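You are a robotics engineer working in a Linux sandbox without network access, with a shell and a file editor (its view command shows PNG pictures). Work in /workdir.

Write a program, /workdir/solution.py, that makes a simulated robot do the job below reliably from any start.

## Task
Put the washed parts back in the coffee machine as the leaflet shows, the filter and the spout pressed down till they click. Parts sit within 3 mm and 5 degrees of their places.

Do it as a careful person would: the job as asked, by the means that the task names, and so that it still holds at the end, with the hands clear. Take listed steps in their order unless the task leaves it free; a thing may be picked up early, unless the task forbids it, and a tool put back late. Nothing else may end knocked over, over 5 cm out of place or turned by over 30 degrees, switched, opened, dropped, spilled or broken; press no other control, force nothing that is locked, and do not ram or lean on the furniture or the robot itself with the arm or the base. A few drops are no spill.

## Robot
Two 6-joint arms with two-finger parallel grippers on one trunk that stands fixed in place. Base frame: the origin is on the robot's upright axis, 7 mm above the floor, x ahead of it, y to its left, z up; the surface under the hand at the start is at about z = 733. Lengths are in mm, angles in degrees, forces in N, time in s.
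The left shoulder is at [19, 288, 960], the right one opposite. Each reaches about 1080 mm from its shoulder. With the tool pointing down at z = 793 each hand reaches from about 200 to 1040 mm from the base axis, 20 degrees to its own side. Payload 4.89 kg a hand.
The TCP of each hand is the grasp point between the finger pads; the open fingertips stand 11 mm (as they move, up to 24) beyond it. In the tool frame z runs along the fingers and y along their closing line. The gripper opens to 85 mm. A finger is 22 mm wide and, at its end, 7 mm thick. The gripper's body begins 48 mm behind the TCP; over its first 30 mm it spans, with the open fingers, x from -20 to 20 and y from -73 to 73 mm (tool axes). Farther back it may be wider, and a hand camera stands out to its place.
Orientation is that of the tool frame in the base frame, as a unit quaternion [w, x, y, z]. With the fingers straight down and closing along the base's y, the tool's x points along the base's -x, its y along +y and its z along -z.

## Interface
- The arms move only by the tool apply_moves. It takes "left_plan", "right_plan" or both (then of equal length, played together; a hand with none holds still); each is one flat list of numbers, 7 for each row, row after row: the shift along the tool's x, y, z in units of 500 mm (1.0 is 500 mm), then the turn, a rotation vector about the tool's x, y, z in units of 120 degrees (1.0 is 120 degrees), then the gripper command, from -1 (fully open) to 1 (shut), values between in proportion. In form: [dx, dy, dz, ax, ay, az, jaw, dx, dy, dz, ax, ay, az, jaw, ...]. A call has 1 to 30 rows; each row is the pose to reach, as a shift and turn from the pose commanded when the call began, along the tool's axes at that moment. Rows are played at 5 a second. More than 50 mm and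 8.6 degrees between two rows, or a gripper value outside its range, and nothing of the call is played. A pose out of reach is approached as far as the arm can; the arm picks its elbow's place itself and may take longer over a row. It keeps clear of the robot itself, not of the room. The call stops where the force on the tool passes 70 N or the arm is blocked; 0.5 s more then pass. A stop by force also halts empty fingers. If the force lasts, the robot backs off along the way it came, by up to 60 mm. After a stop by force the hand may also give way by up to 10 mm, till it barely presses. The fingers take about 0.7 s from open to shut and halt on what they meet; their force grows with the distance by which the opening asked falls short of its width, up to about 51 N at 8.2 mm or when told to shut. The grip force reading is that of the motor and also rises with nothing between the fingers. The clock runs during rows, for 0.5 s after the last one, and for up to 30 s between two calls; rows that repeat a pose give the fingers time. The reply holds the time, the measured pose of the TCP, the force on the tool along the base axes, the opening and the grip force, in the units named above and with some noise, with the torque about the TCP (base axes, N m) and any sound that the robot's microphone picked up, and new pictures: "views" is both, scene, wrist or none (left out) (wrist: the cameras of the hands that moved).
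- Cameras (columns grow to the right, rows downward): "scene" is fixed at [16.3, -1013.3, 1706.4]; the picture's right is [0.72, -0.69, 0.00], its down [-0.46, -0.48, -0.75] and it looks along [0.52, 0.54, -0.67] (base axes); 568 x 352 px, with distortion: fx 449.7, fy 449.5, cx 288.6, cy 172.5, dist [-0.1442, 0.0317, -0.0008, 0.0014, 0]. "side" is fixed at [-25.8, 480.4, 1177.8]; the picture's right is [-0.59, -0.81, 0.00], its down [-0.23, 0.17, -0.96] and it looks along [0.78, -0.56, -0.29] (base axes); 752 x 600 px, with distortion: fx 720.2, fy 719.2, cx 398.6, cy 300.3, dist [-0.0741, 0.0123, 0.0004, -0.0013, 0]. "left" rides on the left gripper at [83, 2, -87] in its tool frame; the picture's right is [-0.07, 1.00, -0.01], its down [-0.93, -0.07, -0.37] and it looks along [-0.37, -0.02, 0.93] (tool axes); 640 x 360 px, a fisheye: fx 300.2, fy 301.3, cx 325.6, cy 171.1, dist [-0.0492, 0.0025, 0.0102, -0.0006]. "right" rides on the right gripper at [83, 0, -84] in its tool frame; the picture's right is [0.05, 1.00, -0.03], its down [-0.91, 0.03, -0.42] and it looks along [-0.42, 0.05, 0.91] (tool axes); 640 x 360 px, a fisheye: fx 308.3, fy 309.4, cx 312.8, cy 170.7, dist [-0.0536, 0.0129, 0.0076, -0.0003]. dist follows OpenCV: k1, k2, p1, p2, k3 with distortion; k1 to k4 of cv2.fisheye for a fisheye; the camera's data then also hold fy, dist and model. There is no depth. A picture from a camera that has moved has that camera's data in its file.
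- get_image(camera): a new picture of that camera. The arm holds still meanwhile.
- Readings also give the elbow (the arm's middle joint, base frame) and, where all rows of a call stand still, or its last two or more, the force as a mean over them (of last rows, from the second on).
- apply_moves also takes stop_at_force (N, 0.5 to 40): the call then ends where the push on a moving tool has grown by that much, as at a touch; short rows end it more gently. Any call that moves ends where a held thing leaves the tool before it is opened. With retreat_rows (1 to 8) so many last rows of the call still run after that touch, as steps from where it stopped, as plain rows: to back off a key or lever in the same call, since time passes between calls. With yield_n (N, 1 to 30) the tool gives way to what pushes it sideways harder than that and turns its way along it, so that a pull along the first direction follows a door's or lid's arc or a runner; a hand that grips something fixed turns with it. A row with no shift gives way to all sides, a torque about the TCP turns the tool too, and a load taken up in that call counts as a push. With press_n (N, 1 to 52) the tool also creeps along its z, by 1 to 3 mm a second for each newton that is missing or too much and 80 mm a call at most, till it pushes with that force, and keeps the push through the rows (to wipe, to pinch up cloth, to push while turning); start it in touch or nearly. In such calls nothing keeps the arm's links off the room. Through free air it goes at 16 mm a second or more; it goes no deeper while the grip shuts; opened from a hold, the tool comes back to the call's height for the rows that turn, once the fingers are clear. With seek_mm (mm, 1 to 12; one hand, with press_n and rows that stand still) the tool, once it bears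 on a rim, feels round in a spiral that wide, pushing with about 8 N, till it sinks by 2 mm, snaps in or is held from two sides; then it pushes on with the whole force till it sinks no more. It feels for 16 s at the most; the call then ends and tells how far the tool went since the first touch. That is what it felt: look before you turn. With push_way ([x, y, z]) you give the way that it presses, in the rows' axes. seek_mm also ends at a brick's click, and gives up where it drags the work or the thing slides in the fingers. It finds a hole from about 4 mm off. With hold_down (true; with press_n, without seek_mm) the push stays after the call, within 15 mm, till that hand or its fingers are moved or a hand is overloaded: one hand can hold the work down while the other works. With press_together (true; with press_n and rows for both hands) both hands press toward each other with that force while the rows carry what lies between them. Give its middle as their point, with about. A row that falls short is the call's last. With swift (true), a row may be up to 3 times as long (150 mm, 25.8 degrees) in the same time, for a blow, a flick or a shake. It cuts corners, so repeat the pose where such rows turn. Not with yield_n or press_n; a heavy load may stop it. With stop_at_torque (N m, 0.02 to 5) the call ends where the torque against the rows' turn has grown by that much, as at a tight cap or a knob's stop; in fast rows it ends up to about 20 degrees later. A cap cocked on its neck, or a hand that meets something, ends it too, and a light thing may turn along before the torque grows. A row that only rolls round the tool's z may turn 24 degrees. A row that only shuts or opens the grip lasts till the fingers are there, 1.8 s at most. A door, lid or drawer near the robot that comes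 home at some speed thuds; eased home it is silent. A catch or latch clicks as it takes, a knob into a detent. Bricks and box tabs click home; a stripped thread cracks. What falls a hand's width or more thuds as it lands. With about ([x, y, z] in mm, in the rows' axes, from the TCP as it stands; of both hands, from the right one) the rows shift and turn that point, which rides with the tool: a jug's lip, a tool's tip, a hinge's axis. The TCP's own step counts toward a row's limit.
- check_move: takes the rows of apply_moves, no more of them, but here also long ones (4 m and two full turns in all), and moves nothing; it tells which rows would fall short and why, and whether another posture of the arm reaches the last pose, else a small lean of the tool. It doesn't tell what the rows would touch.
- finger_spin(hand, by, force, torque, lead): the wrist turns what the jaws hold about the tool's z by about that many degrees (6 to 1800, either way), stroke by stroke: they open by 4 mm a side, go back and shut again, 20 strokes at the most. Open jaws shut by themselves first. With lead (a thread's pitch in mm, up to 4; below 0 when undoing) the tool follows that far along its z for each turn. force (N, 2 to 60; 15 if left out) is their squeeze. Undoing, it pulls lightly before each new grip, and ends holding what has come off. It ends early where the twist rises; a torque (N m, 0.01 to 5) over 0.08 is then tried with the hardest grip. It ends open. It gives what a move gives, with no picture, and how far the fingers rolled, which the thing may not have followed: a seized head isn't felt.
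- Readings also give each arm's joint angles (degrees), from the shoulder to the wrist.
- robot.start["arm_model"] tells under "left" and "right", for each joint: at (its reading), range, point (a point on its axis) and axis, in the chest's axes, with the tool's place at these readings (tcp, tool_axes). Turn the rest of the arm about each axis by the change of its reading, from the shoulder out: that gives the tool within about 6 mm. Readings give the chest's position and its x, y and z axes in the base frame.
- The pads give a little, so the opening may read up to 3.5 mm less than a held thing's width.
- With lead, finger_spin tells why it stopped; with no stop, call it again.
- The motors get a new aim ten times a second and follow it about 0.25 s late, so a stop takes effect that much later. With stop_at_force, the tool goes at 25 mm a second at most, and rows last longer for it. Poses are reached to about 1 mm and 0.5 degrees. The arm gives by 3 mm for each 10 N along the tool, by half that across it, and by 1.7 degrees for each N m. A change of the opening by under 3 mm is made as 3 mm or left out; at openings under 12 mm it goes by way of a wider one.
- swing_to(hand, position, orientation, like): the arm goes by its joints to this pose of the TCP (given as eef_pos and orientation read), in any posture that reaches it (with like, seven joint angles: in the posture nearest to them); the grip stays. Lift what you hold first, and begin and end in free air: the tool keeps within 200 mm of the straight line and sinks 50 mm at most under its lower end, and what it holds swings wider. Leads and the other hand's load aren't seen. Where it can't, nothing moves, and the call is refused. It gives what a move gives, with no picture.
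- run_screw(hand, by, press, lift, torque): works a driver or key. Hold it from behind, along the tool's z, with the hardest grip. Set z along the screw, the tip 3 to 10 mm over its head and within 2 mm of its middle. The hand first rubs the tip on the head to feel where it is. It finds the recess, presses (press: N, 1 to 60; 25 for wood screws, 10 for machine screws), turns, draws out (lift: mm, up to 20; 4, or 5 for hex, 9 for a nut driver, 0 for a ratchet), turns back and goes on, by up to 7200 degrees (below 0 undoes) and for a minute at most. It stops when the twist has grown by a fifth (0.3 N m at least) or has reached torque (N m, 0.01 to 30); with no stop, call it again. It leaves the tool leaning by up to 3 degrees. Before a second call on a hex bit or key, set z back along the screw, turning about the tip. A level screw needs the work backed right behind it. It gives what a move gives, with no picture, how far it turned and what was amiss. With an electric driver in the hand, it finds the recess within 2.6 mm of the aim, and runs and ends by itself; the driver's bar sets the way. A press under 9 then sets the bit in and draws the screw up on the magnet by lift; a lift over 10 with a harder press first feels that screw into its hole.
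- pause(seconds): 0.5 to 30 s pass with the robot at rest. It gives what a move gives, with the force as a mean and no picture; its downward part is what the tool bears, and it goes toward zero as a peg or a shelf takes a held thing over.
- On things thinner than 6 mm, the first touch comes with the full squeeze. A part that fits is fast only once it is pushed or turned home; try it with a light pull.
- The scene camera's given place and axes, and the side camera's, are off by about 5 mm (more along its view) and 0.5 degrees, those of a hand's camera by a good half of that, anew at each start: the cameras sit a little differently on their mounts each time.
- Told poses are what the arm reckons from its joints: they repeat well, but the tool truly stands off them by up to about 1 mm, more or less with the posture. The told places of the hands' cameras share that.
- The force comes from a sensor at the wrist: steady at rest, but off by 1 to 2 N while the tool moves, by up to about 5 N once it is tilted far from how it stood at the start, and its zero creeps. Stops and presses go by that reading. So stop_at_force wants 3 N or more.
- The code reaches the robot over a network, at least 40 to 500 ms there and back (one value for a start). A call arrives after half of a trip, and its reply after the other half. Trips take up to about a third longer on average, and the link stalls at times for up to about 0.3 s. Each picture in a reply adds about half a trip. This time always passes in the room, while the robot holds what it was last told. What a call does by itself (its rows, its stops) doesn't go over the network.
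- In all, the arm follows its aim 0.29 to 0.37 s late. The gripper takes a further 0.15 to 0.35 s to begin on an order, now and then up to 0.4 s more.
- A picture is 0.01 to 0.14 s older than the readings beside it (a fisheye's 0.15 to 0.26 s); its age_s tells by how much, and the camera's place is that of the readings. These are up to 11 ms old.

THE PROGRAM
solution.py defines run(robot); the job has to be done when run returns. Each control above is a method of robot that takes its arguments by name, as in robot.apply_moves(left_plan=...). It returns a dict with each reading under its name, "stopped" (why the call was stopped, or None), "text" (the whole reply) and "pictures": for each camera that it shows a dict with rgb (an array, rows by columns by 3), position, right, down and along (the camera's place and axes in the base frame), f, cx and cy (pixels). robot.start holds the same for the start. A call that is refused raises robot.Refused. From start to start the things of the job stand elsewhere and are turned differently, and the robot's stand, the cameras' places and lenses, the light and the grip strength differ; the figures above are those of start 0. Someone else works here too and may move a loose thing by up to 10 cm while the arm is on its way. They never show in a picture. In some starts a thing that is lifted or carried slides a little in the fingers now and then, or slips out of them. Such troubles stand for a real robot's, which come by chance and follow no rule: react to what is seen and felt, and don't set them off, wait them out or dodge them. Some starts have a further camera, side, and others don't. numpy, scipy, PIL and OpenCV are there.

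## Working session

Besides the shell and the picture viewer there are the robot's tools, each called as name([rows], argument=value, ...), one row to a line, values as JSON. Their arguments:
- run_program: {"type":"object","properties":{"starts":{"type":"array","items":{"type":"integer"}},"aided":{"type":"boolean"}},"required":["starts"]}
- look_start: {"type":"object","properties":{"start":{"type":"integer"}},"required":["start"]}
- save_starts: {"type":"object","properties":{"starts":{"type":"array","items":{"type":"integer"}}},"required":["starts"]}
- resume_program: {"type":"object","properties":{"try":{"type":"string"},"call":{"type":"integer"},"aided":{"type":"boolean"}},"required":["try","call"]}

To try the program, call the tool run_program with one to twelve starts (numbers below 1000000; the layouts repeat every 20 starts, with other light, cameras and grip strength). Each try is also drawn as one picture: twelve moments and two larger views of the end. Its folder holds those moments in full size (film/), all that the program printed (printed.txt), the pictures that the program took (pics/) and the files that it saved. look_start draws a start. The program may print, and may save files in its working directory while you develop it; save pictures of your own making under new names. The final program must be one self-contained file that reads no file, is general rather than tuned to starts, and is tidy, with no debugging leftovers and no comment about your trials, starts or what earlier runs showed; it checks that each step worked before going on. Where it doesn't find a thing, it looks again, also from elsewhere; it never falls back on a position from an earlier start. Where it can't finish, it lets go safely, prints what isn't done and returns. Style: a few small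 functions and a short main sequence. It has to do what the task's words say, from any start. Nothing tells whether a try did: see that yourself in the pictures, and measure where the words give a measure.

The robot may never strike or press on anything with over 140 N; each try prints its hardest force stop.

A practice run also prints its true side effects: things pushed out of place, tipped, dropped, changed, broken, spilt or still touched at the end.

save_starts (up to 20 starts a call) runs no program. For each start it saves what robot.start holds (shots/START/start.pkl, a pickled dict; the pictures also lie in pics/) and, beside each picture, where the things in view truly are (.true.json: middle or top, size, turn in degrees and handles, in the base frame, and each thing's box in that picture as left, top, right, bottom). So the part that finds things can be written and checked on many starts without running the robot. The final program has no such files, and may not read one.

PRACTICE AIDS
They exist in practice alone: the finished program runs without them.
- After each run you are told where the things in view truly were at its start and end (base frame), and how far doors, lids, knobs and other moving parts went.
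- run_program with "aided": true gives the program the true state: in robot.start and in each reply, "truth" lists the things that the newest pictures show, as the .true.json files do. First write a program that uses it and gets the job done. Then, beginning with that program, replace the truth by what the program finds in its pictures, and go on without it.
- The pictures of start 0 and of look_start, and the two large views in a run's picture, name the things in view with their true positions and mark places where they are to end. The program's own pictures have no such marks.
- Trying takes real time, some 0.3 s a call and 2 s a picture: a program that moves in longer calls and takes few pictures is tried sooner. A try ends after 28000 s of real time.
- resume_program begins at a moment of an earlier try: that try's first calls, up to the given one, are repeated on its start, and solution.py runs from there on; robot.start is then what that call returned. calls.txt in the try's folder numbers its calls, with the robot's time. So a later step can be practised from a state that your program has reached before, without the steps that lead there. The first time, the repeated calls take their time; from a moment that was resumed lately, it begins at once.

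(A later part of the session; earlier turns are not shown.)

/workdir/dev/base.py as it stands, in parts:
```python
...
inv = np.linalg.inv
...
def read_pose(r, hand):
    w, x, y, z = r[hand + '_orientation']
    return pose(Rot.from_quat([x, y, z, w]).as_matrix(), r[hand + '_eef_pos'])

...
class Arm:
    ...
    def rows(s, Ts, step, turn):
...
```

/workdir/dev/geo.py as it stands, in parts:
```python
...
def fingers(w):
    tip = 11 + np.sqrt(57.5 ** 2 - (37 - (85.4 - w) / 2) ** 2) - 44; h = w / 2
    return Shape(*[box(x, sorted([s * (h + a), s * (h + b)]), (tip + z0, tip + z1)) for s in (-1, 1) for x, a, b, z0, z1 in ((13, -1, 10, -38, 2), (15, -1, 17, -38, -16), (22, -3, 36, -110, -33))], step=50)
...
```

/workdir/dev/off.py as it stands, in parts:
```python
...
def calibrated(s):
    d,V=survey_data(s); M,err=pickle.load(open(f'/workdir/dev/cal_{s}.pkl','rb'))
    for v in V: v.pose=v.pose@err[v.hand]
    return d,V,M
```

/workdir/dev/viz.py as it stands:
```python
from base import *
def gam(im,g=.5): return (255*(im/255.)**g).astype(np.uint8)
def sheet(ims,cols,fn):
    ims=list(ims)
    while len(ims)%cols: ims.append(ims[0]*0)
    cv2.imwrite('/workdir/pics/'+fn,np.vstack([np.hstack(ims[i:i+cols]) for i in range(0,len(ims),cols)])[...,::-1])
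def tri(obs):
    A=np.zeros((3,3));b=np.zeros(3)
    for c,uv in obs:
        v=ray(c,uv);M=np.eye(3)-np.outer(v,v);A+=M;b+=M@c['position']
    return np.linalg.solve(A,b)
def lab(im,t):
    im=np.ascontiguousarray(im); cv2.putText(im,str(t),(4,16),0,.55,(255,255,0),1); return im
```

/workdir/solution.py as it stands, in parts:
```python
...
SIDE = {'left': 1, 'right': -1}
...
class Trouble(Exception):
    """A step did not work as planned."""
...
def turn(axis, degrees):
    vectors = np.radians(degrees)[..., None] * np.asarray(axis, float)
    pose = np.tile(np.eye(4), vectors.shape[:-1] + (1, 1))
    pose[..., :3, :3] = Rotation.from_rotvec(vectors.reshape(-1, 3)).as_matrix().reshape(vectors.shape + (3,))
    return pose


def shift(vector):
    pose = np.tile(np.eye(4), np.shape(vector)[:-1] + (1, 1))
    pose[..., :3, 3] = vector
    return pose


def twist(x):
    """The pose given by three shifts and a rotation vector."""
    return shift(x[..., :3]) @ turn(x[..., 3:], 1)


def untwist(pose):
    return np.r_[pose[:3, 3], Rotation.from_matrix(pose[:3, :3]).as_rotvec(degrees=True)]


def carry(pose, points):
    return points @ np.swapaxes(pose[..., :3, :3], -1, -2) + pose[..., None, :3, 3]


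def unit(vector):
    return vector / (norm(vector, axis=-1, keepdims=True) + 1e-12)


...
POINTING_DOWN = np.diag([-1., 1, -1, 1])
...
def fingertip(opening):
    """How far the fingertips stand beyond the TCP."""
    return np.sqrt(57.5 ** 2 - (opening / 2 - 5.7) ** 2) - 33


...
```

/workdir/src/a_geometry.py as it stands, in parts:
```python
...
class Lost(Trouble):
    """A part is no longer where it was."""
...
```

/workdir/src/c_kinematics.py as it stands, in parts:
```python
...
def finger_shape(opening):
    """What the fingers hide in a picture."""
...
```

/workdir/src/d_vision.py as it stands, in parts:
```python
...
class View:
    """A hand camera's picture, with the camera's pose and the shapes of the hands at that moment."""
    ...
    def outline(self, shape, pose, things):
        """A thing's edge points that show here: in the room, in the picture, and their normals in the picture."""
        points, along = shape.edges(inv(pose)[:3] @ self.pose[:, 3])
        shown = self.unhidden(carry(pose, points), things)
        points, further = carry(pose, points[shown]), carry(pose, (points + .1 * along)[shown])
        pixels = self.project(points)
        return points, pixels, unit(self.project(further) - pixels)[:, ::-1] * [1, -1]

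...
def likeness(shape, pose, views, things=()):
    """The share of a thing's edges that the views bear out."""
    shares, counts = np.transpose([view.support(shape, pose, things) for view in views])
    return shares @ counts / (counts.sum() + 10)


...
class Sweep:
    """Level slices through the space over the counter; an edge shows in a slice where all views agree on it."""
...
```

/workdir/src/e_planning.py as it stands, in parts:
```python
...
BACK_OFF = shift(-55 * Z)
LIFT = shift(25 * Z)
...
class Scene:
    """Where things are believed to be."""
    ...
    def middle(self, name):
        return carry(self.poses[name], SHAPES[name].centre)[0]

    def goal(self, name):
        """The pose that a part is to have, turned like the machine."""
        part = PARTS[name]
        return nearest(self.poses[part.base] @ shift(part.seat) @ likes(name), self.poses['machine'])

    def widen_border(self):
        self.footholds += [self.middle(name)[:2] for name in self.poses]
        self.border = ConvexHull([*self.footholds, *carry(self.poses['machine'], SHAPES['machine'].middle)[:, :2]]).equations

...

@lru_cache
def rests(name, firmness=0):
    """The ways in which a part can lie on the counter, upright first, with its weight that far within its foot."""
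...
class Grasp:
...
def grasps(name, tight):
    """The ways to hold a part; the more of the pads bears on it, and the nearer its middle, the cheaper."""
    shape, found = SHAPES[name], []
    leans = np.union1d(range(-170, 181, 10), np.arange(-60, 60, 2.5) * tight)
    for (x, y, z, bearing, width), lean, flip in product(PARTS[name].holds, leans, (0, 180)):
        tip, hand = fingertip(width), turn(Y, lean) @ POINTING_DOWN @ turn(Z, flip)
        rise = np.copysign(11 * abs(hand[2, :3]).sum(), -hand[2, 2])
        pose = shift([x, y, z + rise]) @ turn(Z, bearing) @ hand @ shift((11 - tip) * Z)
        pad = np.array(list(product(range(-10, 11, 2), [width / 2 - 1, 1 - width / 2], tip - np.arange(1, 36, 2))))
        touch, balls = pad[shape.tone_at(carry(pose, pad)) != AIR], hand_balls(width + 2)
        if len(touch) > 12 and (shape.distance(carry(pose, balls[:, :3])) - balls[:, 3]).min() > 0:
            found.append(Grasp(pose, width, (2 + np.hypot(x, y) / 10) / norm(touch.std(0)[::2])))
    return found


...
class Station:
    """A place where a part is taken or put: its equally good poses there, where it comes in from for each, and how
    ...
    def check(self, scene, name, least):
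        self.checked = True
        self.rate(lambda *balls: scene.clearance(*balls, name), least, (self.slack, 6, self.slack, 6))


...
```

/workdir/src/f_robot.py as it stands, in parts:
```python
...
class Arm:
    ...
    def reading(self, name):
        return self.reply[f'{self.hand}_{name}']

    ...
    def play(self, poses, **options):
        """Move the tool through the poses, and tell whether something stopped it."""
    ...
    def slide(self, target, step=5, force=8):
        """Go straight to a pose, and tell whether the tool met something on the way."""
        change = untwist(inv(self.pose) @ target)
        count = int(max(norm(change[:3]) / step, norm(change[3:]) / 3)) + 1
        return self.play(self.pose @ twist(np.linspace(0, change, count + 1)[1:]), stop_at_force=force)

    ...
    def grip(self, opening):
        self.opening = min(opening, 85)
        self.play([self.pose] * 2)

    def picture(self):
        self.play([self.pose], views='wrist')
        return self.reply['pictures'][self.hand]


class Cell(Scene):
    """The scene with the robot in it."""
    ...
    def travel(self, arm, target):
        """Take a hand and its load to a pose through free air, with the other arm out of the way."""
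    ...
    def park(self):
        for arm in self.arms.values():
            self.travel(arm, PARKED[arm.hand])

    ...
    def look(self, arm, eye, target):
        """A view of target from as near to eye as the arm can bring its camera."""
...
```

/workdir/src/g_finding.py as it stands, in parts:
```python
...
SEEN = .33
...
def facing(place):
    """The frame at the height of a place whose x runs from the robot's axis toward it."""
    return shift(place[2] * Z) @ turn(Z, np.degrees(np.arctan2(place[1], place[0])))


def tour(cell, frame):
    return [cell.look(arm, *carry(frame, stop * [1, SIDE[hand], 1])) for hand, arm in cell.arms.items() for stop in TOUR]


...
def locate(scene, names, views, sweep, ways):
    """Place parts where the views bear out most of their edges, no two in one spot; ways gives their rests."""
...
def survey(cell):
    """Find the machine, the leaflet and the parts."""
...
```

```bash
cd /workdir; cat >> src/g_finding.py <<'E'
def search(cell, name, place):
    """Find a part again, however it lies: first around a place, then all over the counter."""
    cell.poses.pop(name, None)
    place = np.r_[place[:2], cell.counter]
    arm = cell.arms['left' if place[1] > 0 else 'right']
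    ring = facing(place) @ turn(Z, np.array([-100, -150, 150, 100]))
    views = [cell.look(arm, place + offset, place + 20 * Z) for offset in (330 * Z, *(ring[:, :3, :3] @ [220, 0, 220]))]
    locate(cell, [name], views, Sweep(views, shift(place), (200, 200)), rests)
    if name not in cell.poses:
        frame = facing(cell.poses['machine'][:3, 3])
        views = tour(cell, frame)
        locate(cell, [name], views, Sweep(views, frame @ shift(850 * X), (360, 700)), rests)
    if name not in cell.poses:
        raise Lost(name, place)
    cell.widen_border()


E
cat > src/h_handling.py <<'E'
# ---------------------------------------------------------------- handling

IN_HAND = (4, .5, 4, .7, 4, .7)
DRIFT = (1, 1, 1, .2, .2, .2)
IN_SEAT = (1, 1, .3, .01, .01, 1)


def push(cell, name, point, force):
    """Press down on a point of a thing with shut fingertips; gives the height at which they came to bear."""
    choices = [Grasp(pad_pose((0, 0, 0, 0, 0), lean, flip, on_corner=True), 0, 0)
               for lean, flip in product(range(0, 60, 5), (0, 180))]
    poses = shift(point) @ turn(Z, np.arange(0, 360, 10))
    station = Station(choices, poses, LIFT @ poses, slack=0)
    station.check(cell, name, .5)
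    side, index, k = np.unravel_index(station.costs.argmin(), station.costs.shape)
    if np.isinf(station.costs.min()):
        raise Trouble(f'no way to press on the {name}')
    arm, tool = cell.arms[list(SIDE)[side]], poses[k] @ choices[index].pose
    arm.opening = 0
    cell.travel(arm, LIFT @ tool)
    arm.slide(shift(5 * Z) @ tool)
    arm.slide(shift(-(8 + force / 2) * Z) @ tool, 1, force)
    height = (arm.pose @ inv(choices[index].pose))[2, 3]
    arm.slide(LIFT @ tool, force=30)
    return height


def confirm(cell, arm, name, pose):
    """The pose of a loose part as the hand's camera shows it now."""
    shape, views, things = SHAPES[name], [cell.view(arm)], cell.things(name)
    pose = fit(shape, pose, views, things, reaches=(10, 6, 4, 3, 2))
    if likeness(shape, pose, views, things) < SEEN:
        raise Lost(name, cell.middle(name))
    cell.poses[name] = pose
    return pose


def pick(cell, arm, name, grasp, pose):
    """Close in on a part, making sure at each stage that it is still there, and lift it."""
    arm.opening = min(85, grasp.width + 16)
    cell.travel(arm, pose @ grasp.pose @ BACK_OFF)
    pose = confirm(cell, arm, name, pose)
    try:
        if arm.slide(pose @ grasp.pose @ shift(-35 * Z)) or arm.slide(pose @ grasp.pose, force=6):
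            raise Lost(name, cell.middle(name))
        pose = confirm(cell, arm, name, pose)
        arm.slide(pose @ grasp.pose)
        arm.grip(0)
        if abs(arm.width - grasp.width) > 4:
            raise Lost(name, cell.middle(name))
    except Trouble:
        arm.grip(max(arm.width, grasp.width + 16))
        arm.slide(arm.pose @ BACK_OFF, force=30)
        raise
    arm.load, arm.held = name, inv(arm.pose) @ cell.poses.pop(name)
    arm.slide(LIFT @ arm.pose, force=20)


def track(cell, arm):
    """Take a view and see in it how the load now sits in the fingers."""
    view, shape, things = cell.view(arm), SHAPES[arm.load], cell.things()
    pads = arm.pose @ shift((fingertip(arm.width) - 8) * Z)
    pose = fit(shape, arm.pose @ arm.held, [view], things, IN_HAND, pads, (12, 8, 6, 4, 3, 2))
    arm.held = inv(arm.pose) @ pose
    return view


def seat_shift(cell, name, view, things):
    """How far the seat of a part appears moved in a view: the arm and the camera are never quite where they say."""
    machine, base = cell.poses['machine'], PARTS[name].base
    moved = fit(SHAPES['machine'], machine, [view], things + cell.things('machine'), DRIFT, view.pose) @ inv(machine)
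    if base != 'machine':
        moved = fit(SHAPES[base], moved @ cell.poses[base], [view], things + cell.things(base), IN_SEAT) @ inv(cell.poses[base])
    return moved


def release(cell, arm, slack):
    cell.poses[arm.load], arm.load = arm.pose @ arm.held, None
    arm.grip(max(arm.width + slack, 12))
    arm.slide(arm.pose @ BACK_OFF, force=20)


def set_down(cell, arm, pose):
    """Put the load on the counter."""
    cell.travel(arm, LIFT @ pose @ inv(arm.held))
    track(cell, arm)
    arm.slide(shift(4 * Z) @ pose @ inv(arm.held), force=5) or arm.slide(shift(-6 * Z) @ pose @ inv(arm.held), 1, 3)
    name = arm.load
    release(cell, arm, 16)
    cell.poses[name] = pose


def seat(cell, arm, pose):
    """Bring the load to its seat by eye, and ease it in by feel."""
    name, part = arm.load, PARTS[arm.load]
    entry, mouth = np.array([part.entry, part.mouth]) @ cell.poses['machine'][:3, :3].T
    out = unit(mouth * (abs(mouth) > 3))
    cell.travel(arm, shift(entry) @ pose @ inv(arm.held))
    for _ in range(2):
        view = track(cell, arm)
        target = seat_shift(cell, name, view, [(SHAPES[name], arm.pose @ arm.held)]) @ pose @ inv(arm.held)
        print(' aim', untwist(inv(pose) @ target @ arm.held).round(1), end='')
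        if _ == 0:
            arm.slide(shift(entry) @ target)
        arm.slide(shift(mouth + 4 * out) @ target)
    arm.slide(shift(mouth - (mouth @ out + 4) * out) @ target, 1.5, 4)
    short = (arm.pose - target)[:3, 3] @ out
    print(' short %.1f' % short, np.round(arm.reading('contact_force')), end='')
    if short > max(2.5, mouth @ out - 4):
        arm.play([arm.pose], press_n=8, seek_mm=4, push_way=(-out @ arm.pose[:3, :3]).tolist())
        short = (arm.pose - target)[:3, 3] @ out
        print(' SEEK', untwist(inv(target @ arm.held) @ arm.pose @ arm.held).round(1), arm.reply['stopped'], end='')
    print()
    release(cell, arm, 7)


E
cat > src/i_main.py <<'E'
def install(cell, name):
    for attempt in range(6):
        try:
            if name == 'spout' and not attempt:
                search(cell, name, cell.middle(name))
            hand, grasp, taken, put, final = plan(cell, name)
            pick(cell, cell.arms[hand], name, grasp, taken)
            (seat if final else set_down)(cell, cell.arms[hand], put)
            if final:
                cell.poses[name] = cell.goal(name)
                if PARTS[name].button:
                    point = carry(cell.poses[name], np.array(PARTS[name].button))[0]
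                    print(' pressed', push(cell, name, point, 40) - point[2])
                return
        except Lost as lost:
            print(lost)
            search(cell, lost.name, lost.place)
    raise Trouble(name)


def run(robot):
    cell = Cell(robot)
    survey(cell)
    for name in PARTS:
        install(cell, name)
    cell.park()
E
python3 - <<'E'
p='src/e_planning.py'; s=open(p).read()
s=s.replace('''@lru_cache
def grasps(''','''def pad_pose(hold, lean, flip, on_corner=False):
    """The tool's pose with the last 22 mm of the pads, or else their leading corner, right over a hold's point."""
    *point, bearing, width = hold
    hand = turn(Z, bearing) @ turn(Y, lean) @ POINTING_DOWN @ turn(Z, flip)
    corner = hand[:3, :3] @ [11 * np.sign(round(hand[2, 0] * (hand[2, 2] - 1e-3), 6)), 0, 11]
    return shift(point - corner * (1 if on_corner else Z)) @ hand @ shift((11 - fingertip(width)) * Z)


@lru_cache
def grasps(''')
a=s.index("    for (x, y, z, bearing, width), lean"); b=s.index("        pad = np.array(")
s=s[:a]+'''    for hold, lean, flip in product(PARTS[name].holds, leans, (0, 180)):
        pose, width, tip = pad_pose(hold, lean, flip), hold[4], fingertip(hold[4])
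'''+s[b:]
s=s.replace("np.hypot(x, y) / 10","norm(hold[:2]) / 10")
open(p,'w').write(s)
E
cat > dev/hooks.py <<'E'
# appended to development builds: logging only
import pickle as _pk, time as _tm, sys as _sys, traceback as _tb
np.set_printoptions(precision=1, suppress=True, linewidth=200)
_log = open('log.txt', 'w'); _print = print; _st = dict(n=0, k=0, t=0, truth={})
def print(*a, **k): _print(*a, **k, file=_log, flush=True)
_NAMES = dict(bin='capsule bin', tray='drip tray', grid='cup grid', tank='water tank', filter='water filter', tank_lid='tank lid', jug='milk frother jug', whisk='frother whisk', frother_lid='frother lid', holder='capsule holder', spout='coffee spout', machine='coffee machine')
class _Robot:
    def __init__(s, r): s.r, s.start, s.Refused = r, r.start, r.Refused; s.f = open('replies.txt', 'w')
    def apply_moves(s, **k):
        r = s.r.apply_moves(**k); _st['n'] += 1; _st['t'] = r['time']; h = 'left' if 'left_plan' in k else 'right'
        if r.get('truth'): _st['truth'] = {t['name']: t for t in r['truth']}
        who = '/'.join(f.name for f in _tb.extract_stack()[-5:-2])
        extra = [l for l in r['text'].split('\n') if not l.startswith(('left_', 'right_', 'time', 'chest'))]
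        _print(_st['n'], r['time'], who, {a: b for a, b in k.items() if 'plan' not in a}, r[h + '_eef_pos'], 'F', r[h + '_contact_force'], 'w', r[h + '_grip_width'], 'elbow', r[h + '_joint angles'][3], *extra, file=s.f, flush=True)
        for l in extra:
            if 'sound' in l or 'left the tool' in l: print(f' [#{_st["n"]} {l[:70]}]')
        return r
def _state(c): return dict(poses=dict(c.poses), counter=c.counter, footholds=c.footholds, border=c.border, other={k: v for k, v in vars(c).items() if k not in ('robot', 'arms')}, arms={h: {k: v for k, v in vars(a).items() if k not in ('robot', 'reply')} for h, a in c.arms.items()})
_view = Cell.view
def _v(c, arm):
    v = _view(c, arm)
    _pk.dump(dict(_state(c), pic=v.picture, hand=arm.hand, pose=v.pose, tools={h: (a.width, a.pose) for h, a in c.arms.items()}, truth=_st['truth'], who='/'.join(f.name for f in _tb.extract_stack()[-4:-1])), open(f'v{_st["n"]:04d}.pkl', 'wb'))
    return v
Cell.view = _v
_plan = plan
def plan(c, n):
    _pk.dump(_state(c), open(f's{_st["n"]:04d}.pkl', 'wb')); r = _plan(c, n); h, g, a, b, last = r[:5]; tl = lambda T: round(np.degrees(np.arccos(np.clip(-(T @ g.pose)[2, 2], -1, 1))))
    print(f'#{_st["n"]} t{_st["t"]:.0f} {n} {h} w{g.width} tilt {tl(a)}>{tl(b)}', 'seat' if last is True else b[:3, 3].round()); return r
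_search = search
def search(c, n, *p):
    k = _st['n']; _search(c, n, *p); print(f' search #{k}', n, c.middle(n), 'up', c.poses[n][2, :3])
_run = run
def run(robot):
    t0 = _tm.time()
    try: _run(_Robot(robot))
    except Exception: print(_tb.format_exc()[-900:])
    print('calls', _st['n'], 'real', round(_tm.time() - t0))
E
cat > build.sh <<'E'
#!/bin/bash
cd /workdir; cat src/*.py > solution.py
if [ "$1" != final ]; then cat dev/hooks.py >> solution.py; fi
if [ -n "$2" ]; then cat $2 >> solution.py; fi
python3 -m py_compile solution.py
E
chmod +x build.sh; ./build.sh
cat > dev/fake.py <<'E'
"""kinematic stand-in: replays the survey pictures, just to catch coding errors"""
from off import *
import os
s=int(sys.argv[1]); d,V,M=calibrated(s)
class R:
    class Refused(Exception): pass
    start=pickle.load(open(f'/workdir/shots/{s}/start.pkl','rb')); st=dict(start); n=0; rows=0
    def apply_moves(s,**k):
        h='left' if 'left_plan' in k else 'right'; rows=np.reshape(k[h+'_plan'],(-1,7)); assert len(rows)<=30 and np.isfinite(rows).all()
        P=np.array([np.eye(4),*twist(rows[:,:6]*ROW_UNITS)]); D=np.array([untwist(inv(a)@b) for a,b in zip(P,P[1:])])
        assert norm(D[:,:3],axis=1).max()<50 and norm(D[:,3:],axis=1).max()<8.6,(norm(D[:,:3],axis=1).max(),norm(D[:,3:],axis=1).max())
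        T=B.read_pose(s.st,h)@P[-1]; s.st=dict(s.st); s.st[h+'_eef_pos']=T[:3,3]; s.st[h+'_orientation']=np.roll(Rotation.from_matrix(T[:3,:3]).as_quat(),1); s.st['stopped']=None
        s.st[h+'_grip_width']=(1-rows[-1,6])*42.5; R.n+=1; R.rows+=len(rows)
        return s.st
c=Cell(R()); c.park(); _look=c.look
def lk(arm,eye,t):
    v=_look(arm,eye,t); print((arm.pose@arm.mount)[:3,3].round()-eye.round(),end=''); return v
c.look=lk; tour(c,facing(M[:3,3])); c.poses['machine']=M; c.counter=M[2,3]+10; push(c,'machine',carry(M,MACHINE_TOP)[0],3); print(R.n,R.rows/5)
E
cd dev; for s in 0 6 11; do python3 fake.py $s; done
```

```text
[0. 0. 0.][0. 0. 0.][0. 0. 0.][0. 0. 0.][0. 0. 0.][0. 0. 0.][0. 0. 0.][0. 0. 0.][0. 0. 0.][0. 0. 0.][0. 0. 0.][0. 0. 0.][0. 0. 0.][0. 0. 0.]54 174.8
[0. 0. 0.][0. 0. 0.][0. 0. 0.][0. 0. 0.][-73.  69.   0.][-63.  40.   0.][0. 0. 0.][0. 0. 0.][0. 0. 0.][0. 0. 0.][0. 0. 0.][0. 0. 0.][0. 0. 0.][0. 0. 0.]56 194.0
[0. 0. 0.][0. 0. 0.][0. 0. 0.][0. 0. 0.][0. 0. 0.][0. 0. 0.][0. 0. 0.][0. 0. 0.][0. 0. 0.][0. 0. 0.][0. 0. 0.][0. 0. 0.][0. 0. 0.][0. 0. 0.]53 174.8
```

run_program(starts=[4,1], aided=true)

```text
start 4: the program ran to its end; ended at 366 s after 81 calls; force stops 0; side effects: none; picture: runs/013_start4/film.png
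truly, at the start (base frame, mm): capsule bin middle [634.0, 244.0, 773.0], turned -6.0 degrees; drip tray middle [777.0, -328.0, 750.0], turned -95.0 degrees; cup grid middle [718.0, -221.0, 747.0], turned 137.0 degrees; water tank middle [872.0, -196.0, 802.0], turned -70.0 degrees; tank lid middle [906.0, -325.0, 747.0], turned -135.0 degrees; milk frother jug middle [965.0, 288.0, 779.0], turned -35.0 degrees; frother whisk middle [883.0, 433.0, 772.0], turned 139.0 degrees; frother lid middle [664.0, 396.0, 754.0], turned -61.0 degrees; capsule holder middle [789.0, 315.0, 765.0], turned -7.0 degrees; water filter middle [664.0, -86.0, 756.0], turned 80.0 degrees; coffee spout middle [650.0, 90.0, 760.0], turned 2.0 degrees; orange tin lid middle [694.0, 572.0, 746.0], turned -108.0 degrees; caddy handle middle [938.0, 594.0, 799.0], turned -126.0 degrees
truly, at the end (base frame, mm): capsule bin middle [687.0, 217.0, 773.0], turned -6.0 degrees; drip tray middle [777.0, -328.0, 750.0], turned -95.0 degrees; cup grid middle [718.0, -221.0, 747.0], turned 137.0 degrees; water tank middle [872.0, -196.0, 802.0], turned -70.0 degrees; tank lid middle [906.0, -325.0, 747.0], turned -135.0 degrees; milk frother jug middle [965.0, 288.0, 779.0], turned -35.0 degrees; frother whisk middle [883.0, 433.0, 772.0], turned 139.0 degrees; frother lid middle [664.0, 396.0, 754.0], turned -61.0 degrees; capsule holder middle [789.0, 315.0, 765.0], turned -7.0 degrees; water filter middle [664.0, -86.0, 756.0], turned 80.0 degrees; coffee spout middle [650.0, 90.0, 760.0], turned 2.0 degrees; orange tin lid middle [694.0, 572.0, 746.0], turned -108.0 degrees; blue tin lid middle [721.0, 657.0, 746.0], turned -115.0 degrees; short divider middle [841.0, 664.0, 763.0], turned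 -126.0 degrees; short divider middle [874.0, 641.0, 763.0], turned -126.0 degrees; caddy handle middle [938.0, 594.0, 799.0], turned -126.0 degrees

start 1: the program ran to its end; ended at 498 s after 119 calls; force stops 1, the hardest at 85 N; side effects: coffee bin is still touched; coffee tray is still touched; picture: runs/013_start1/film.png
truly, at the start (base frame, mm): capsule bin middle [1039.0, 143.0, 776.0], turned 162.0 degrees; drip tray middle [894.0, -509.0, 753.0], turned -162.0 degrees; cup grid middle [654.0, -225.0, 750.0], turned -5.0 degrees; water tank middle [740.0, -496.0, 805.0], turned -72.0 degrees; tank lid middle [873.0, 323.0, 750.0], turned 47.0 degrees; milk frother jug middle [692.0, 12.0, 782.0], turned -155.0 degrees; frother whisk middle [677.0, -76.0, 775.0], turned -169.0 degrees; frother lid middle [627.0, -439.0, 757.0], turned -50.0 degrees; capsule holder middle [758.0, 74.0, 768.0], turned 106.0 degrees; water filter middle [800.0, -330.0, 759.0], turned -49.0 degrees; coffee spout middle [910.0, 108.0, 763.0], turned 178.0 degrees; orange tin lid middle [821.0, 480.0, 749.0], turned -57.0 degrees; blue tin lid middle [765.0, 548.0, 749.0], turned -107.0 degrees; short divider middle [937.0, 458.0, 766.0], turned -83.0 degrees; yellow tin lid middle [790.0, 642.0, 749.0], turned -44.0 degrees
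truly, at the end (base frame, mm): capsule bin middle [800.0, -103.0, 789.0], turned -107.0 degrees; drip tray middle [757.0, -84.0, 822.0], turned -108.0 degrees; cup grid middle [654.0, -225.0, 750.0], turned -5.0 degrees; water tank middle [740.0, -496.0, 805.0], turned -72.0 degrees; tank lid middle [873.0, 323.0, 750.0], turned 47.0 degrees; milk frother jug middle [692.0, 12.0, 782.0], turned -155.0 degrees; frother whisk middle [677.0, -76.0, 775.0], turned -169.0 degrees; frother lid middle [627.0, -439.0, 757.0], turned -50.0 degrees; capsule holder middle [758.0, 74.0, 768.0], turned 106.0 degrees; water filter middle [800.0, -330.0, 759.0], turned -49.0 degrees; coffee spout middle [910.0, 108.0, 763.0], turned 178.0 degrees; coffee machine middle [849.0, -109.0, 823.0], turned -107.0 degrees
```

```bash
cd /workdir/runs; cat 013_start4/log.txt 013_start1/log.txt; cut -c1-260 013_start1/replies.txt | sed -n '48,56p;96,119p'
```

```text
#62 t269 bin left w10 tilt 20>20 [876.  31. 760.]
the bin is not where it was
^^^^
  File "solution.py", line 1086, in install
    search(cell, lost.name, lost.place)
    ~~~~~~^^^^^^^^^^^^^^^^^^^^^^^^^^^^^
  File "solution.py", line 1126, in search
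    k = _st['n']; _search(c, n, *p); print(f' search #{k}', n, c.middle(n), 'up', c.poses[n][2, :3])
                  ~~~~~~~^^^^^^^^^^
  File "solution.py", line 944, in search
    locate(cell, [name], views, Sweep(views, shift(place), (200, 200)), rests)
    ~~~~~~^^^^^^^^^^^^^^^^^^^^^^^^^^^^^^^^^^^^^^^^^^^^^^^^^^^^^^^^^^^^^^^^^^^^
  File "solution.py", line 909, in locate
    for pose in sweep.candidates(shape, rest, yaws, 7):
                ~~~~~~~~~~~~~~~~^^^^^^^^^^^^^^^^^^^^^^
  File "solution.py", line 494, in candidates
    level = level[np.linspace(0, len(level) - 1, 70).astype(int)]
            ~~~~~^^^^^^^^^^^^^^^^^^^^^^^^^^^^^^^^^^^^^^^^^^^^^^^^
IndexError: index 0 is out of bounds for axis 0 with size 0

calls 81 real 257
#56 t234 bin left w3 tilt 30>30 [ 693. -354.  743.]
#80 t349 bin right w10 tilt 20>20 [ 876. -125.  764.]
 aim [-0.4 -0.1 -0.5 -0.   0.   0. ] aim [-0.2 -0.  -0.3 -0.   0.   0. ] short 68.3 [ 2. -1. -1.]
#106 t450 tray right w58 tilt 10>10 [774. -94. 747.]
Traceback (most recent call last):
  File "solution.py", line 1130, in run
    try: _run(_Robot(robot))
         ~~~~^^^^^^^^^^^^^^^
  File "solution.py", line 1094, in run
    install(cell, name)
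    ~~~~~~~^^^^^^^^^^^^
  File "solution.py", line 1077, in install
    (seat if final else set_down)(cell, cell.arms[hand], put)
    ~~~~~~~~~~~~~~~~~~~~~~~~~~~~~^^^^^^^^^^^^^^^^^^^^^^^^^^^^
  File "solution.py", line 1051, in seat
    cell.travel(arm, shift(entry) @ pose @ inv(arm.held))
    ~~~~~~~~~~~^^^^^^^^^^^^^^^^^^^^^^^^^^^^^^^^^^^^^^^^^^
  File "solution.py", line 817, in travel
    arm.follow(route(self, arm.hand, arm.pose, target, balls, arm.load))
    ~~~~~~~~~~^^^^^^^^^^^^^^^^^^^^^^^^^^^^^^^^^^^^^^^^^^^^^^^^^^^^^^^^^^
  File "solution.py", line 791, in follow
    raise Trouble(f'the {self.hand} arm was held up')
<run_path>.Trouble: the right arm was held up

calls 119 real 366
48 196.3 _v/view/picture {'views': 'wrist'} [807.5, -505.2, 987.5] F [1.8, -1.3, -1.3] w 85.0 elbow 73.9 right joints allow a turn about the tool's z of: [290.0, -50.0]
49 203.2 look/travel/follow {} [738.9, -419.7, 1028.0] F [0.0, -0.1, 0.0] w 85.0 elbow 75.8 right joints allow a turn about the tool's z of: [190.0, -150.0]
50 206.3 look/travel/follow {} [730.3, -408.3, 1035.0] F [1.0, -0.6, 0.4] w 85.0 elbow 75.4 right joints allow a turn about the tool's z of: [180.0, -160.0]
51 207.7 _v/view/picture {'views': 'wrist'} [730.3, -408.3, 1035.0] F [0.9, -0.3, 0.2] w 85.0 elbow 75.4 right joints allow a turn about the tool's z of: [180.0, -160.0]
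52 222.7 push/travel/follow {} [852.4, -246.8, 986.8] F [0.7, -0.9, 0.3] w 0.0 elbow 56.5 right joints allow a turn about the tool's z of: [180.0, -160.0]
53 227.5 push/travel/follow {} [884.5, -153.9, 954.9] F [0.9, -0.6, 0.6] w 0.0 elbow 47.8 right joints allow a turn about the tool's z of: [180.0, -160.0]
54 229.7 find_machine/push/slide {'stop_at_force': 8} [885.1, -152.8, 934.2] F [1.2, -0.2, 0.4] w 0.0 elbow 49.5 right joints allow a turn about the tool's z of: [180.0, -160.0]
55 232.1 find_machine/push/slide {'stop_at_force': 3} [885.0, -152.9, 930.0] F [0.7, -0.6, 0.8] w 0.0 elbow 49.9 right joints allow a turn about the tool's z of: [180.0, -160.0] stopped in row 8 (right hand): the force on the tool changed by as much as was ask
56 234.3 find_machine/push/slide {'stop_at_force': 30} [884.8, -153.0, 954.6] F [0.4, -0.2, -0.5] w 0.0 elbow 48.1 right joints allow a turn about the tool's z of: [180.0, -160.0]
96 418.6 install/pick/slide {'stop_at_force': 20} [745.2, -321.4, 833.6] F [0.0, 0.8, -0.1] w 10.1 elbow 68.8 right joints allow a turn about the tool's z of: [200.0, -140.0]
97 425.7 seat/travel/follow {} [730.4, -106.8, 1020.4] F [1.6, -1.0, -1.1] w 10.1 elbow 74.4 right joints allow a turn about the tool's z of: [300.0, -40.0]
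98 432.5 seat/travel/follow {} [718.5, -76.9, 839.9] F [1.9, -0.2, -0.7] w 10.1 elbow 89.2 right joints allow a turn about the tool's z of: [310.0, -30.0]
99 433.9 _v/view/picture {'views': 'wrist'} [718.5, -76.9, 839.9] F [1.4, -0.4, -0.9] w 10.1 elbow 89.2 right joints allow a turn about the tool's z of: [310.0, -30.0]
100 435.6 install/seat/slide {'stop_at_force': 8} [717.6, -75.5, 840.9] F [2.0, -1.0, -0.3] w 10.1 elbow 89.8 right joints allow a turn about the tool's z of: [310.0, -30.0]
101 437.8 install/seat/slide {'stop_at_force': 8} [738.3, -82.4, 830.6] F [1.7, -0.5, -1.0] w 10.1 elbow 87.2 right joints allow a turn about the tool's z of: [320.0, -30.0]
102 439.2 _v/view/picture {'views': 'wrist'} [738.3, -82.4, 830.6] F [2.0, -0.6, -0.7] w 10.1 elbow 87.2 right joints allow a turn about the tool's z of: [320.0, -30.0]
103 440.8 install/seat/slide {'stop_at_force': 8} [737.1, -82.2, 830.6] F [1.9, -0.2, -0.9] w 10.1 elbow 87.6 right joints allow a turn about the tool's z of: [320.0, -30.0]
104 444.3 install/seat/slide {'stop_at_force': 4} [752.9, -87.2, 830.5] F [2.1, -0.7, -1.1] w 10.1 elbow 85.5 right joints allow a turn about the tool's z of: [320.0, -30.0] stopped in row 14 (right hand): the force on the tool changed by as much as was asked;
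105 446.4 seat/release/grip {} [752.9, -87.0, 831.6] F [2.1, -0.7, -0.3] w 17.1 elbow 85.5 right joints allow a turn about the tool's z of: [320.0, -30.0]
106 450.0 seat/release/slide {'stop_at_force': 20} [734.2, -82.1, 882.7] F [2.4, -1.3, -1.8] w 17.1 elbow 86.7 right joints allow a turn about the tool's z of: [320.0, -30.0]
107 457.1 pick/travel/follow {} [794.3, -163.5, 943.5] F [1.7, -0.9, -0.4] w 74.5 elbow 76.1 right joints allow a turn about the tool's z of: [270.0, -70.0]
108 463.9 pick/travel/follow {} [888.8, -446.9, 851.5] F [1.8, -0.2, -0.9] w 74.5 elbow 59.9 right joints allow a turn about the tool's z of: [130.0, -210.0]
109 468.1 pick/travel/follow {} [892.0, -498.4, 834.1] F [1.5, 0.4, -0.6] w 74.5 elbow 56.6 right joints allow a turn about the tool's z of: [110.0, -230.0]
110 469.6 _v/view/picture {'views': 'wrist'} [892.0, -498.4, 834.1] F [1.7, 0.5, -0.3] w 74.5 elbow 56.6 right joints allow a turn about the tool's z of: [110.0, -230.0]
111 471.7 install/pick/slide {'stop_at_force': 8} [893.7, -502.0, 814.6] F [1.2, -0.3, 0.1] w 74.5 elbow 57.6 right joints allow a turn about the tool's z of: [110.0, -230.0]
112 474.3 install/pick/slide {'stop_at_force': 6} [893.9, -508.1, 780.1] F [1.0, 0.0, -0.3] w 74.5 elbow 58.6 right joints allow a turn about the tool's z of: [110.0, -230.0]
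113 475.7 _v/view/picture {'views': 'wrist'} [893.9, -508.1, 780.1] F [0.9, 0.4, -0.3] w 74.5 elbow 58.6 right joints allow a turn about the tool's z of: [110.0, -230.0]
114 477.3 install/pick/slide {'stop_at_force': 8} [893.4, -506.6, 780.3] F [1.4, 0.6, -0.7] w 74.5 elbow 58.4 right joints allow a turn about the tool's z of: [110.0, -230.0]
115 479.5 install/pick/grip {} [893.4, -506.5, 780.4] F [1.2, 0.5, -0.3] w 58.1 elbow 58.4 right joints allow a turn about the tool's z of: [110.0, -230.0]
116 481.7 install/pick/slide {'stop_at_force': 20} [893.5, -506.7, 805.4] F [1.4, -0.4, -0.8] w 58.1 elbow 57.8 right joints allow a turn about the tool's z of: [110.0, -230.0]
117 488.8 seat/travel/follow {} [822.2, -190.2, 974.5] F [1.9, -1.1, -0.7] w 58.1 elbow 61.5 right joints allow a turn about the tool's z of: [130.0, -210.0]
118 495.6 seat/travel/follow {} [759.6, -83.9, 854.2] F [-2.9, 1.5, 37.8] w 58.1 elbow 77.4 right joints allow a turn about the tool's z of: [140.0, -210.0]
119 497.6 seat/travel/follow {} [755.7, -83.4, 830.4] F [-2.2, -0.7, 5.6] w 58.1 elbow 77.3 right joints allow a turn about the tool's z of: [140.0, -210.0] stops so far: 1, the hardest at 85 N stopped in row 6 (right hand): the force on the tool passed its li
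```

```bash
cd /workdir/dev; cat >> off.py <<'E'
def load_view(run,k):
    d=pickle.load(open(glob.glob(f'/workdir/runs/{run}/v{k:04d}.pkl')[0],'rb'))
    return d,View(d['pic'],d['hand'],d['pose'],[(finger_shape(w),T) for w,T in d['tools'].values()])
def scene_from(d):
    sc=Scene(); vars(sc).update(d['other']); sc.poses=dict(d['poses']); return sc
E
cat > sv.py <<'E'
"""sv.py RUN scale call call ... : saved views with the believed outlines (green; load in red)"""
from off import *
ims=[]; z=float(sys.argv[2])
for k in map(int,sys.argv[3:]):
    d,v=load_view(sys.argv[1],abs(k)); im=cv2.resize(gam(v.picture['rgb'],.6),None,fx=z,fy=z,interpolation=cv2.INTER_CUBIC)
    it=[(SHAPES[n],T,(0,255,0)) for n,T in d['poses'].items()]+[(SHAPES[a['load']],d['tools'][h][1]@a['held'],(255,0,0)) for h,a in d['arms'].items() if a['load']]
    for S,T,col in it*(k>0):
        for p in (v.outline(S,T,[x[:2] for x in it if x[0] is not S])[1]+.5)*z-.5: cv2.circle(im,tuple(int(round(x*16)) for x in p),int(4*z),col,-1,cv2.LINE_AA,4)
    ims.append(lab(im,f"{k} {d['who'][-24:]}"))
sheet(ims,max(1,min(len(ims),int(3/z))),'a.png')
E
python3 sv.py 013_start1 1.5 99 102; sed -n '55p;104p' ../runs/013_start1/replies.txt | cut -c180-; grep -v "^$" ../runs/013_start1/calls.txt | sed -n 100,104p | cut -c1-200
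```

```text
topped in row 8 (right hand): the force on the tool changed by as much as was asked; the commanded pose now lies on the row's line, as far along as the tool got
ed in row 14 (right hand): the force on the tool changed by as much as was asked; the commanded pose now lies on the row's line, as far along as the tool got
100 435.6 s apply_moves
101 437.8 s apply_moves
102 439.2 s apply_moves
103 440.8 s apply_moves
104 444.3 s apply_moves
```

View /workdir/pics/a.png

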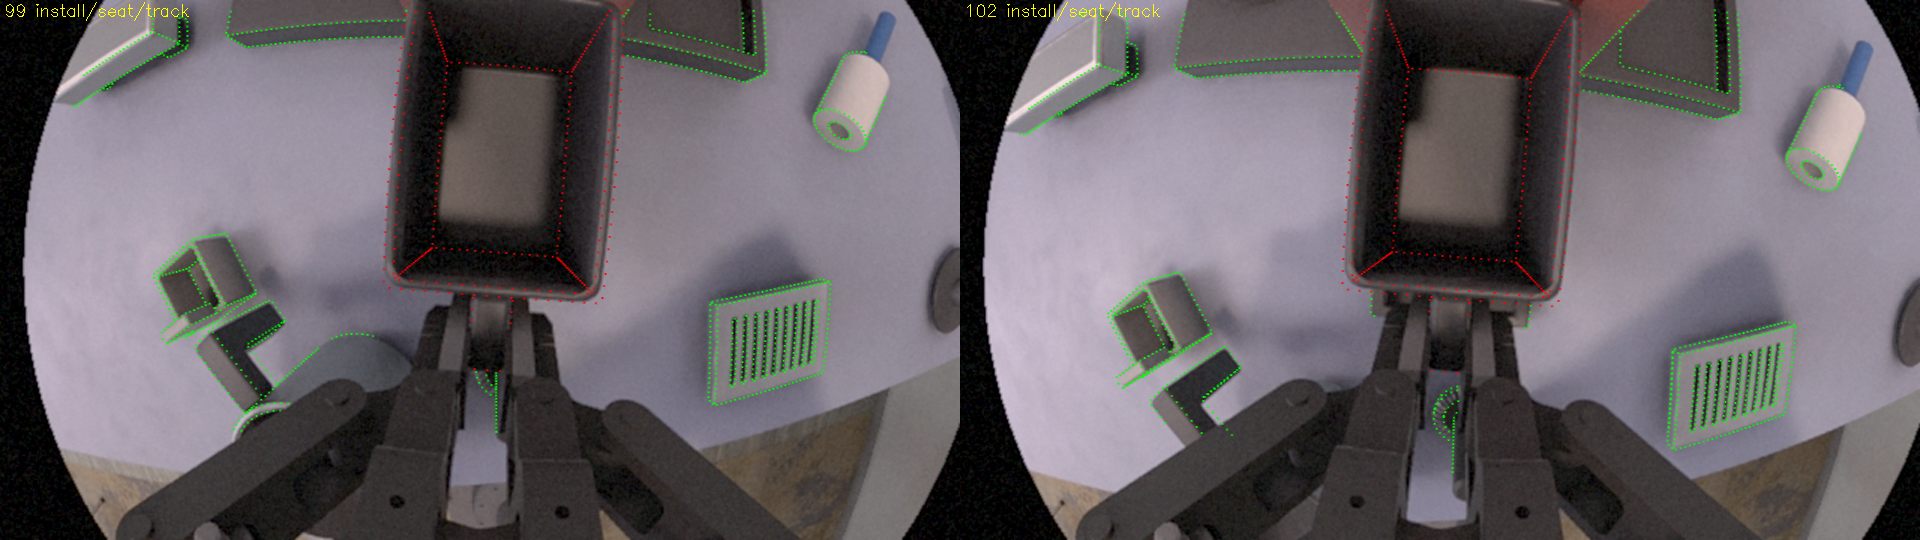

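```bash
cd /workdir; python3 - <<'E'
p='dev/hooks.py'; s=open(p).read()
s=s.replace("        r = s.r.apply_moves(**k); _st['n'] += 1;","        t0 = _tm.time(); r = s.r.apply_moves(**k); _st['k'] += _tm.time() - t0; _st['n'] += 1;")
s=s.replace("('left_', 'right_', 'time', 'chest')","('left_', 'right_', 'time', 'chest', 'left joints', 'right joints')").replace("_print(_st['n'], r['time'], who,","_print(_st['n'], r['time'], '(%.1f)' % (_tm.time() - t0), who,")
s=s.replace("'real', round(_tm.time() - t0))","'sim', _st['t'], 'real', round(_tm.time() - t0), 'in calls', round(_st['k']))")
open(p,'w').write(s)
E
cat > dev/x1.py <<'E'
def _run(robot):
    a = Arm(robot, 'right'); M = _pk.load(open('/workdir/runs/013_start1/v0102.pkl', 'rb'))['poses']['machine']; R = M[:3, :3]; T0 = a.pose
    F0 = np.array(a.reading('contact_force'))
    def go(d, step=1, f=6):
        s = a.slide(shift(R @ d) @ T0, step, f); print(d, s, (a.pose - T0)[:3, 3] @ R, (a.reading('contact_force') - F0) @ R, np.array(a.reading('moment')) @ R * 1000)
    go([0, 10, 0]); go([0, 10, 6], .5, 4); go([0, 10, -6], .5, 4); go([0, 10, 0]); go([5, 10, 0], .5, 4); go([-5, 10, 0], .5, 4); go([0, 10, 0])
    go([0, 40, 0], 1.5, 8); go([0, 40, -1], 1.5, 8); go([0, 75, -1], 1.5, 8); go([0, 75, 6], .5, 4); go([0, 75, -6], .5, 4); go([0, 75, -1]); go([0, 95, -1], 1, 8)
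E
./build.sh dev dev/x1.py
```

```text
(no output)
```

resume_program(try="013_start1", call=103)

```text
start 1: the program ran to its end; ended at 500 s after 15 calls; force stops 0; side effects: coffee machine is still touched; picture: runs/014_start1/film.png
truly, at the start (base frame, mm): capsule bin middle [1039.0, 143.0, 776.0], turned 162.0 degrees; drip tray middle [894.0, -509.0, 753.0], turned -162.0 degrees; cup grid middle [654.0, -225.0, 750.0], turned -5.0 degrees; water tank middle [740.0, -496.0, 805.0], turned -72.0 degrees; tank lid middle [873.0, 323.0, 750.0], turned 47.0 degrees; milk frother jug middle [692.0, 12.0, 782.0], turned -155.0 degrees; frother whisk middle [677.0, -76.0, 775.0], turned -169.0 degrees; frother lid middle [627.0, -439.0, 757.0], turned -50.0 degrees; capsule holder middle [758.0, 74.0, 768.0], turned 106.0 degrees; water filter middle [800.0, -330.0, 759.0], turned -49.0 degrees; coffee spout middle [910.0, 108.0, 763.0], turned 178.0 degrees; orange tin lid middle [821.0, 480.0, 749.0], turned -57.0 degrees; blue tin lid middle [765.0, 548.0, 749.0], turned -107.0 degrees; short divider middle [937.0, 458.0, 766.0], turned -83.0 degrees; yellow tin lid middle [790.0, 642.0, 749.0], turned -44.0 degrees
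truly, at the end (base frame, mm): capsule bin middle [786.0, -96.0, 785.0], turned -108.0 degrees; drip tray middle [894.0, -509.0, 753.0], turned -162.0 degrees; cup grid middle [654.0, -225.0, 750.0], turned -5.0 degrees; water tank middle [740.0, -496.0, 805.0], turned -72.0 degrees; tank lid middle [873.0, 323.0, 750.0], turned 47.0 degrees; milk frother jug middle [692.0, 12.0, 782.0], turned -155.0 degrees; frother whisk middle [677.0, -76.0, 775.0], turned -169.0 degrees; frother lid middle [627.0, -439.0, 757.0], turned -50.0 degrees; capsule holder middle [758.0, 74.0, 768.0], turned 106.0 degrees; water filter middle [800.0, -330.0, 759.0], turned -49.0 degrees; coffee spout middle [910.0, 108.0, 763.0], turned 178.0 degrees; coffee machine middle [849.0, -109.0, 823.0], turned -107.0 degrees; coffee machine leaflet middle [1130.0, -349.0, 875.0], turned -92.0 degrees
```

```bash
cd /workdir/runs; d=$(ls -dt */ | head -1); echo $d; cat $d/log.txt; cut -d' ' -f1-3 $d/replies.txt | tr '\n' ';'
```

```text
014_start1/
[0, 10, 0] False [ 0.  10.   0.1] [-0.2 -1.7 -0.3] [-180.8  -24.8   40. ]
[0, 10, 6] False [-0.2  9.8  5.7] [-0.  -0.9 -0.7] [-290.5   24.8   40. ]
[0, 10, -6] False [ 0.  10.1 -5.9] [-0.3 -1.5  0.6] [-266.1  -19.9   40. ]
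[0, 10, 0] False [ 0.  10.3  0.6] [-0.2 -1.1 -0.2] [-278.6  -13.4   40. ]
[5, 10, 0] False [ 5.3 10.1 -0.1] [-1.  -0.2 -0.9] [-353.3 -109.9   -9.9]
[-5, 10, 0] False [-5.4  9.6 -0.4] [ 0.1 -0.7  0.2] [-315.5   38.    20. ]
[0, 10, 0] False [0.3 9.5 0.3] [-0.8 -0.9  0.2] [-333.6  -72.4   20. ]
[0, 40, 0] False [ 0.1 40.9 -0.1] [-0.2 -0.8  0.1] [-313.8  -34.8   30. ]
[0, 40, -1] False [ 0.  39.7 -1. ] [-0.6 -1.4  0. ] [-248.3  -77.2   10. ]
[0, 75, -1] False [-0.4 75.2 -0.8] [-0.3 -1.4  0. ] [-222.   -27.2   10. ]
[0, 75, 6] False [-0.4 74.7  6.3] [-0.  -1.3  0. ] [-246.3   17.6   40. ]
[0, 75, -6] False [ 0.4 75.6 -6.4] [-0.1 -1.   0.7] [-325.7    3.4   60. ]
[0, 75, -1] False [ 0.4 74.5 -1.3] [-0.8 -1.5 -0.1] [-223.2  -90.4    0. ]
[0, 95, -1] True [ 0.  89.8 -0.8] [-0.3 -2.2  0. ] [-241.7  -64.7  -10. ]
calls 15 sim 499.9 real 31 in calls 31
1 443.1 (2.1);2 446.6 (1.8);3 450.2 (1.9);4 456.2 (2.9);5 458.6 (1.2);6 461.9 (1.5);7 467.3 (2.6);8 469.7 (1.2);9 475.1 (2.7);10 476.5 (0.9);11 482.5 (3.1);12 486.5 (2.2);13 492.8 (3.1);14 495.2 (1.3);15 499.9 (2.9);
```

```bash
cd /workdir/runs; cut -c1-150 014_start1/replies.txt | head -3; ls 014_start1 014_start1/film; sed -n 92,104p 014_start1/calls.txt | tr '\n' ';'; sed -n 88,96p 013_start1/replies.txt | cut -c1-140
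```

```text
1 443.1 (2.1) _run/__init__/picture {'views': 'wrist'} [737.3, -82.0, 830.8] F [2.8, -1.4, -0.4] w 84.7 elbow 87.6
2 446.6 (1.8) _run/go/slide {'stop_at_force': 6} [746.8, -85.0, 830.9] F [1.2, -0.7, -0.7] w 84.7 elbow 86.2
3 450.2 (1.9) _run/go/slide {'stop_at_force': 4} [746.7, -84.7, 836.5] F [2.0, -1.1, -1.1] w 84.7 elbow 86.1
014_start1:
calls.txt
film
film.png
log.txt
pics
printed.txt
replies.txt
solution.py

014_start1/film:
00_0s.png
01_23s.png
02_46s.png
03_78s.png
04_107s.png
05_132s.png
06_162s.png
07_203s.png
08_278s.png
09_356s.png
10_426s.png
11_500s.png
92 411.0 s apply_moves;93 412.4 s apply_moves;94 413.9 s apply_moves;95 416.1 s apply_moves;96 418.6 s apply_moves;97 425.7 s apply_moves;98 432.5 s apply_moves;99 433.9 s apply_moves;100 435.6 s apply_moves;101 437.8 s apply_moves;102 439.2 s apply_moves;103 440.8 s apply_moves;104 443.1 s apply_moves;88 401.6 pick/travel/follow {} [760.8, -316.6, 866.8] F [0.7, 0.1, -0.3] w 25.9 elbow 63.1 right joints allow a turn about the tool's z of: 
89 404.6 pick/travel/follow {} [762.6, -314.0, 859.5] F [0.6, 0.3, -0.2] w 25.9 elbow 62.6 right joints allow a turn about the tool's z of: 
90 406.0 _v/view/picture {'views': 'wrist'} [762.6, -314.1, 859.5] F [0.5, 0.7, -0.2] w 25.9 elbow 62.6 right joints allow a turn about the 
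91 408.1 install/pick/slide {'stop_at_force': 8} [756.5, -315.1, 840.9] F [0.7, 1.0, -0.1] w 25.9 elbow 64.6 right joints allow a turn about
92 411.0 install/pick/slide {'stop_at_force': 6} [745.7, -320.9, 807.0] F [0.6, 0.0, 0.1] w 25.9 elbow 69.8 right joints allow a turn about 
93 412.4 _v/view/picture {'views': 'wrist'} [745.7, -320.9, 807.0] F [0.5, 0.2, 0.2] w 25.9 elbow 69.8 right joints allow a turn about the t
94 413.9 install/pick/slide {'stop_at_force': 8} [744.2, -321.6, 808.2] F [-0.2, 0.6, -0.6] w 25.9 elbow 70.1 right joints allow a turn abou
95 416.1 install/pick/grip {} [744.2, -321.6, 808.1] F [-0.1, 0.6, -0.6] w 10.1 elbow 70.1 right joints allow a turn about the tool's z of: 
96 418.6 install/pick/slide {'stop_at_force': 20} [745.2, -321.4, 833.6] F [0.0, 0.8, -0.1] w 10.1 elbow 68.8 right joints allow a turn abou
```

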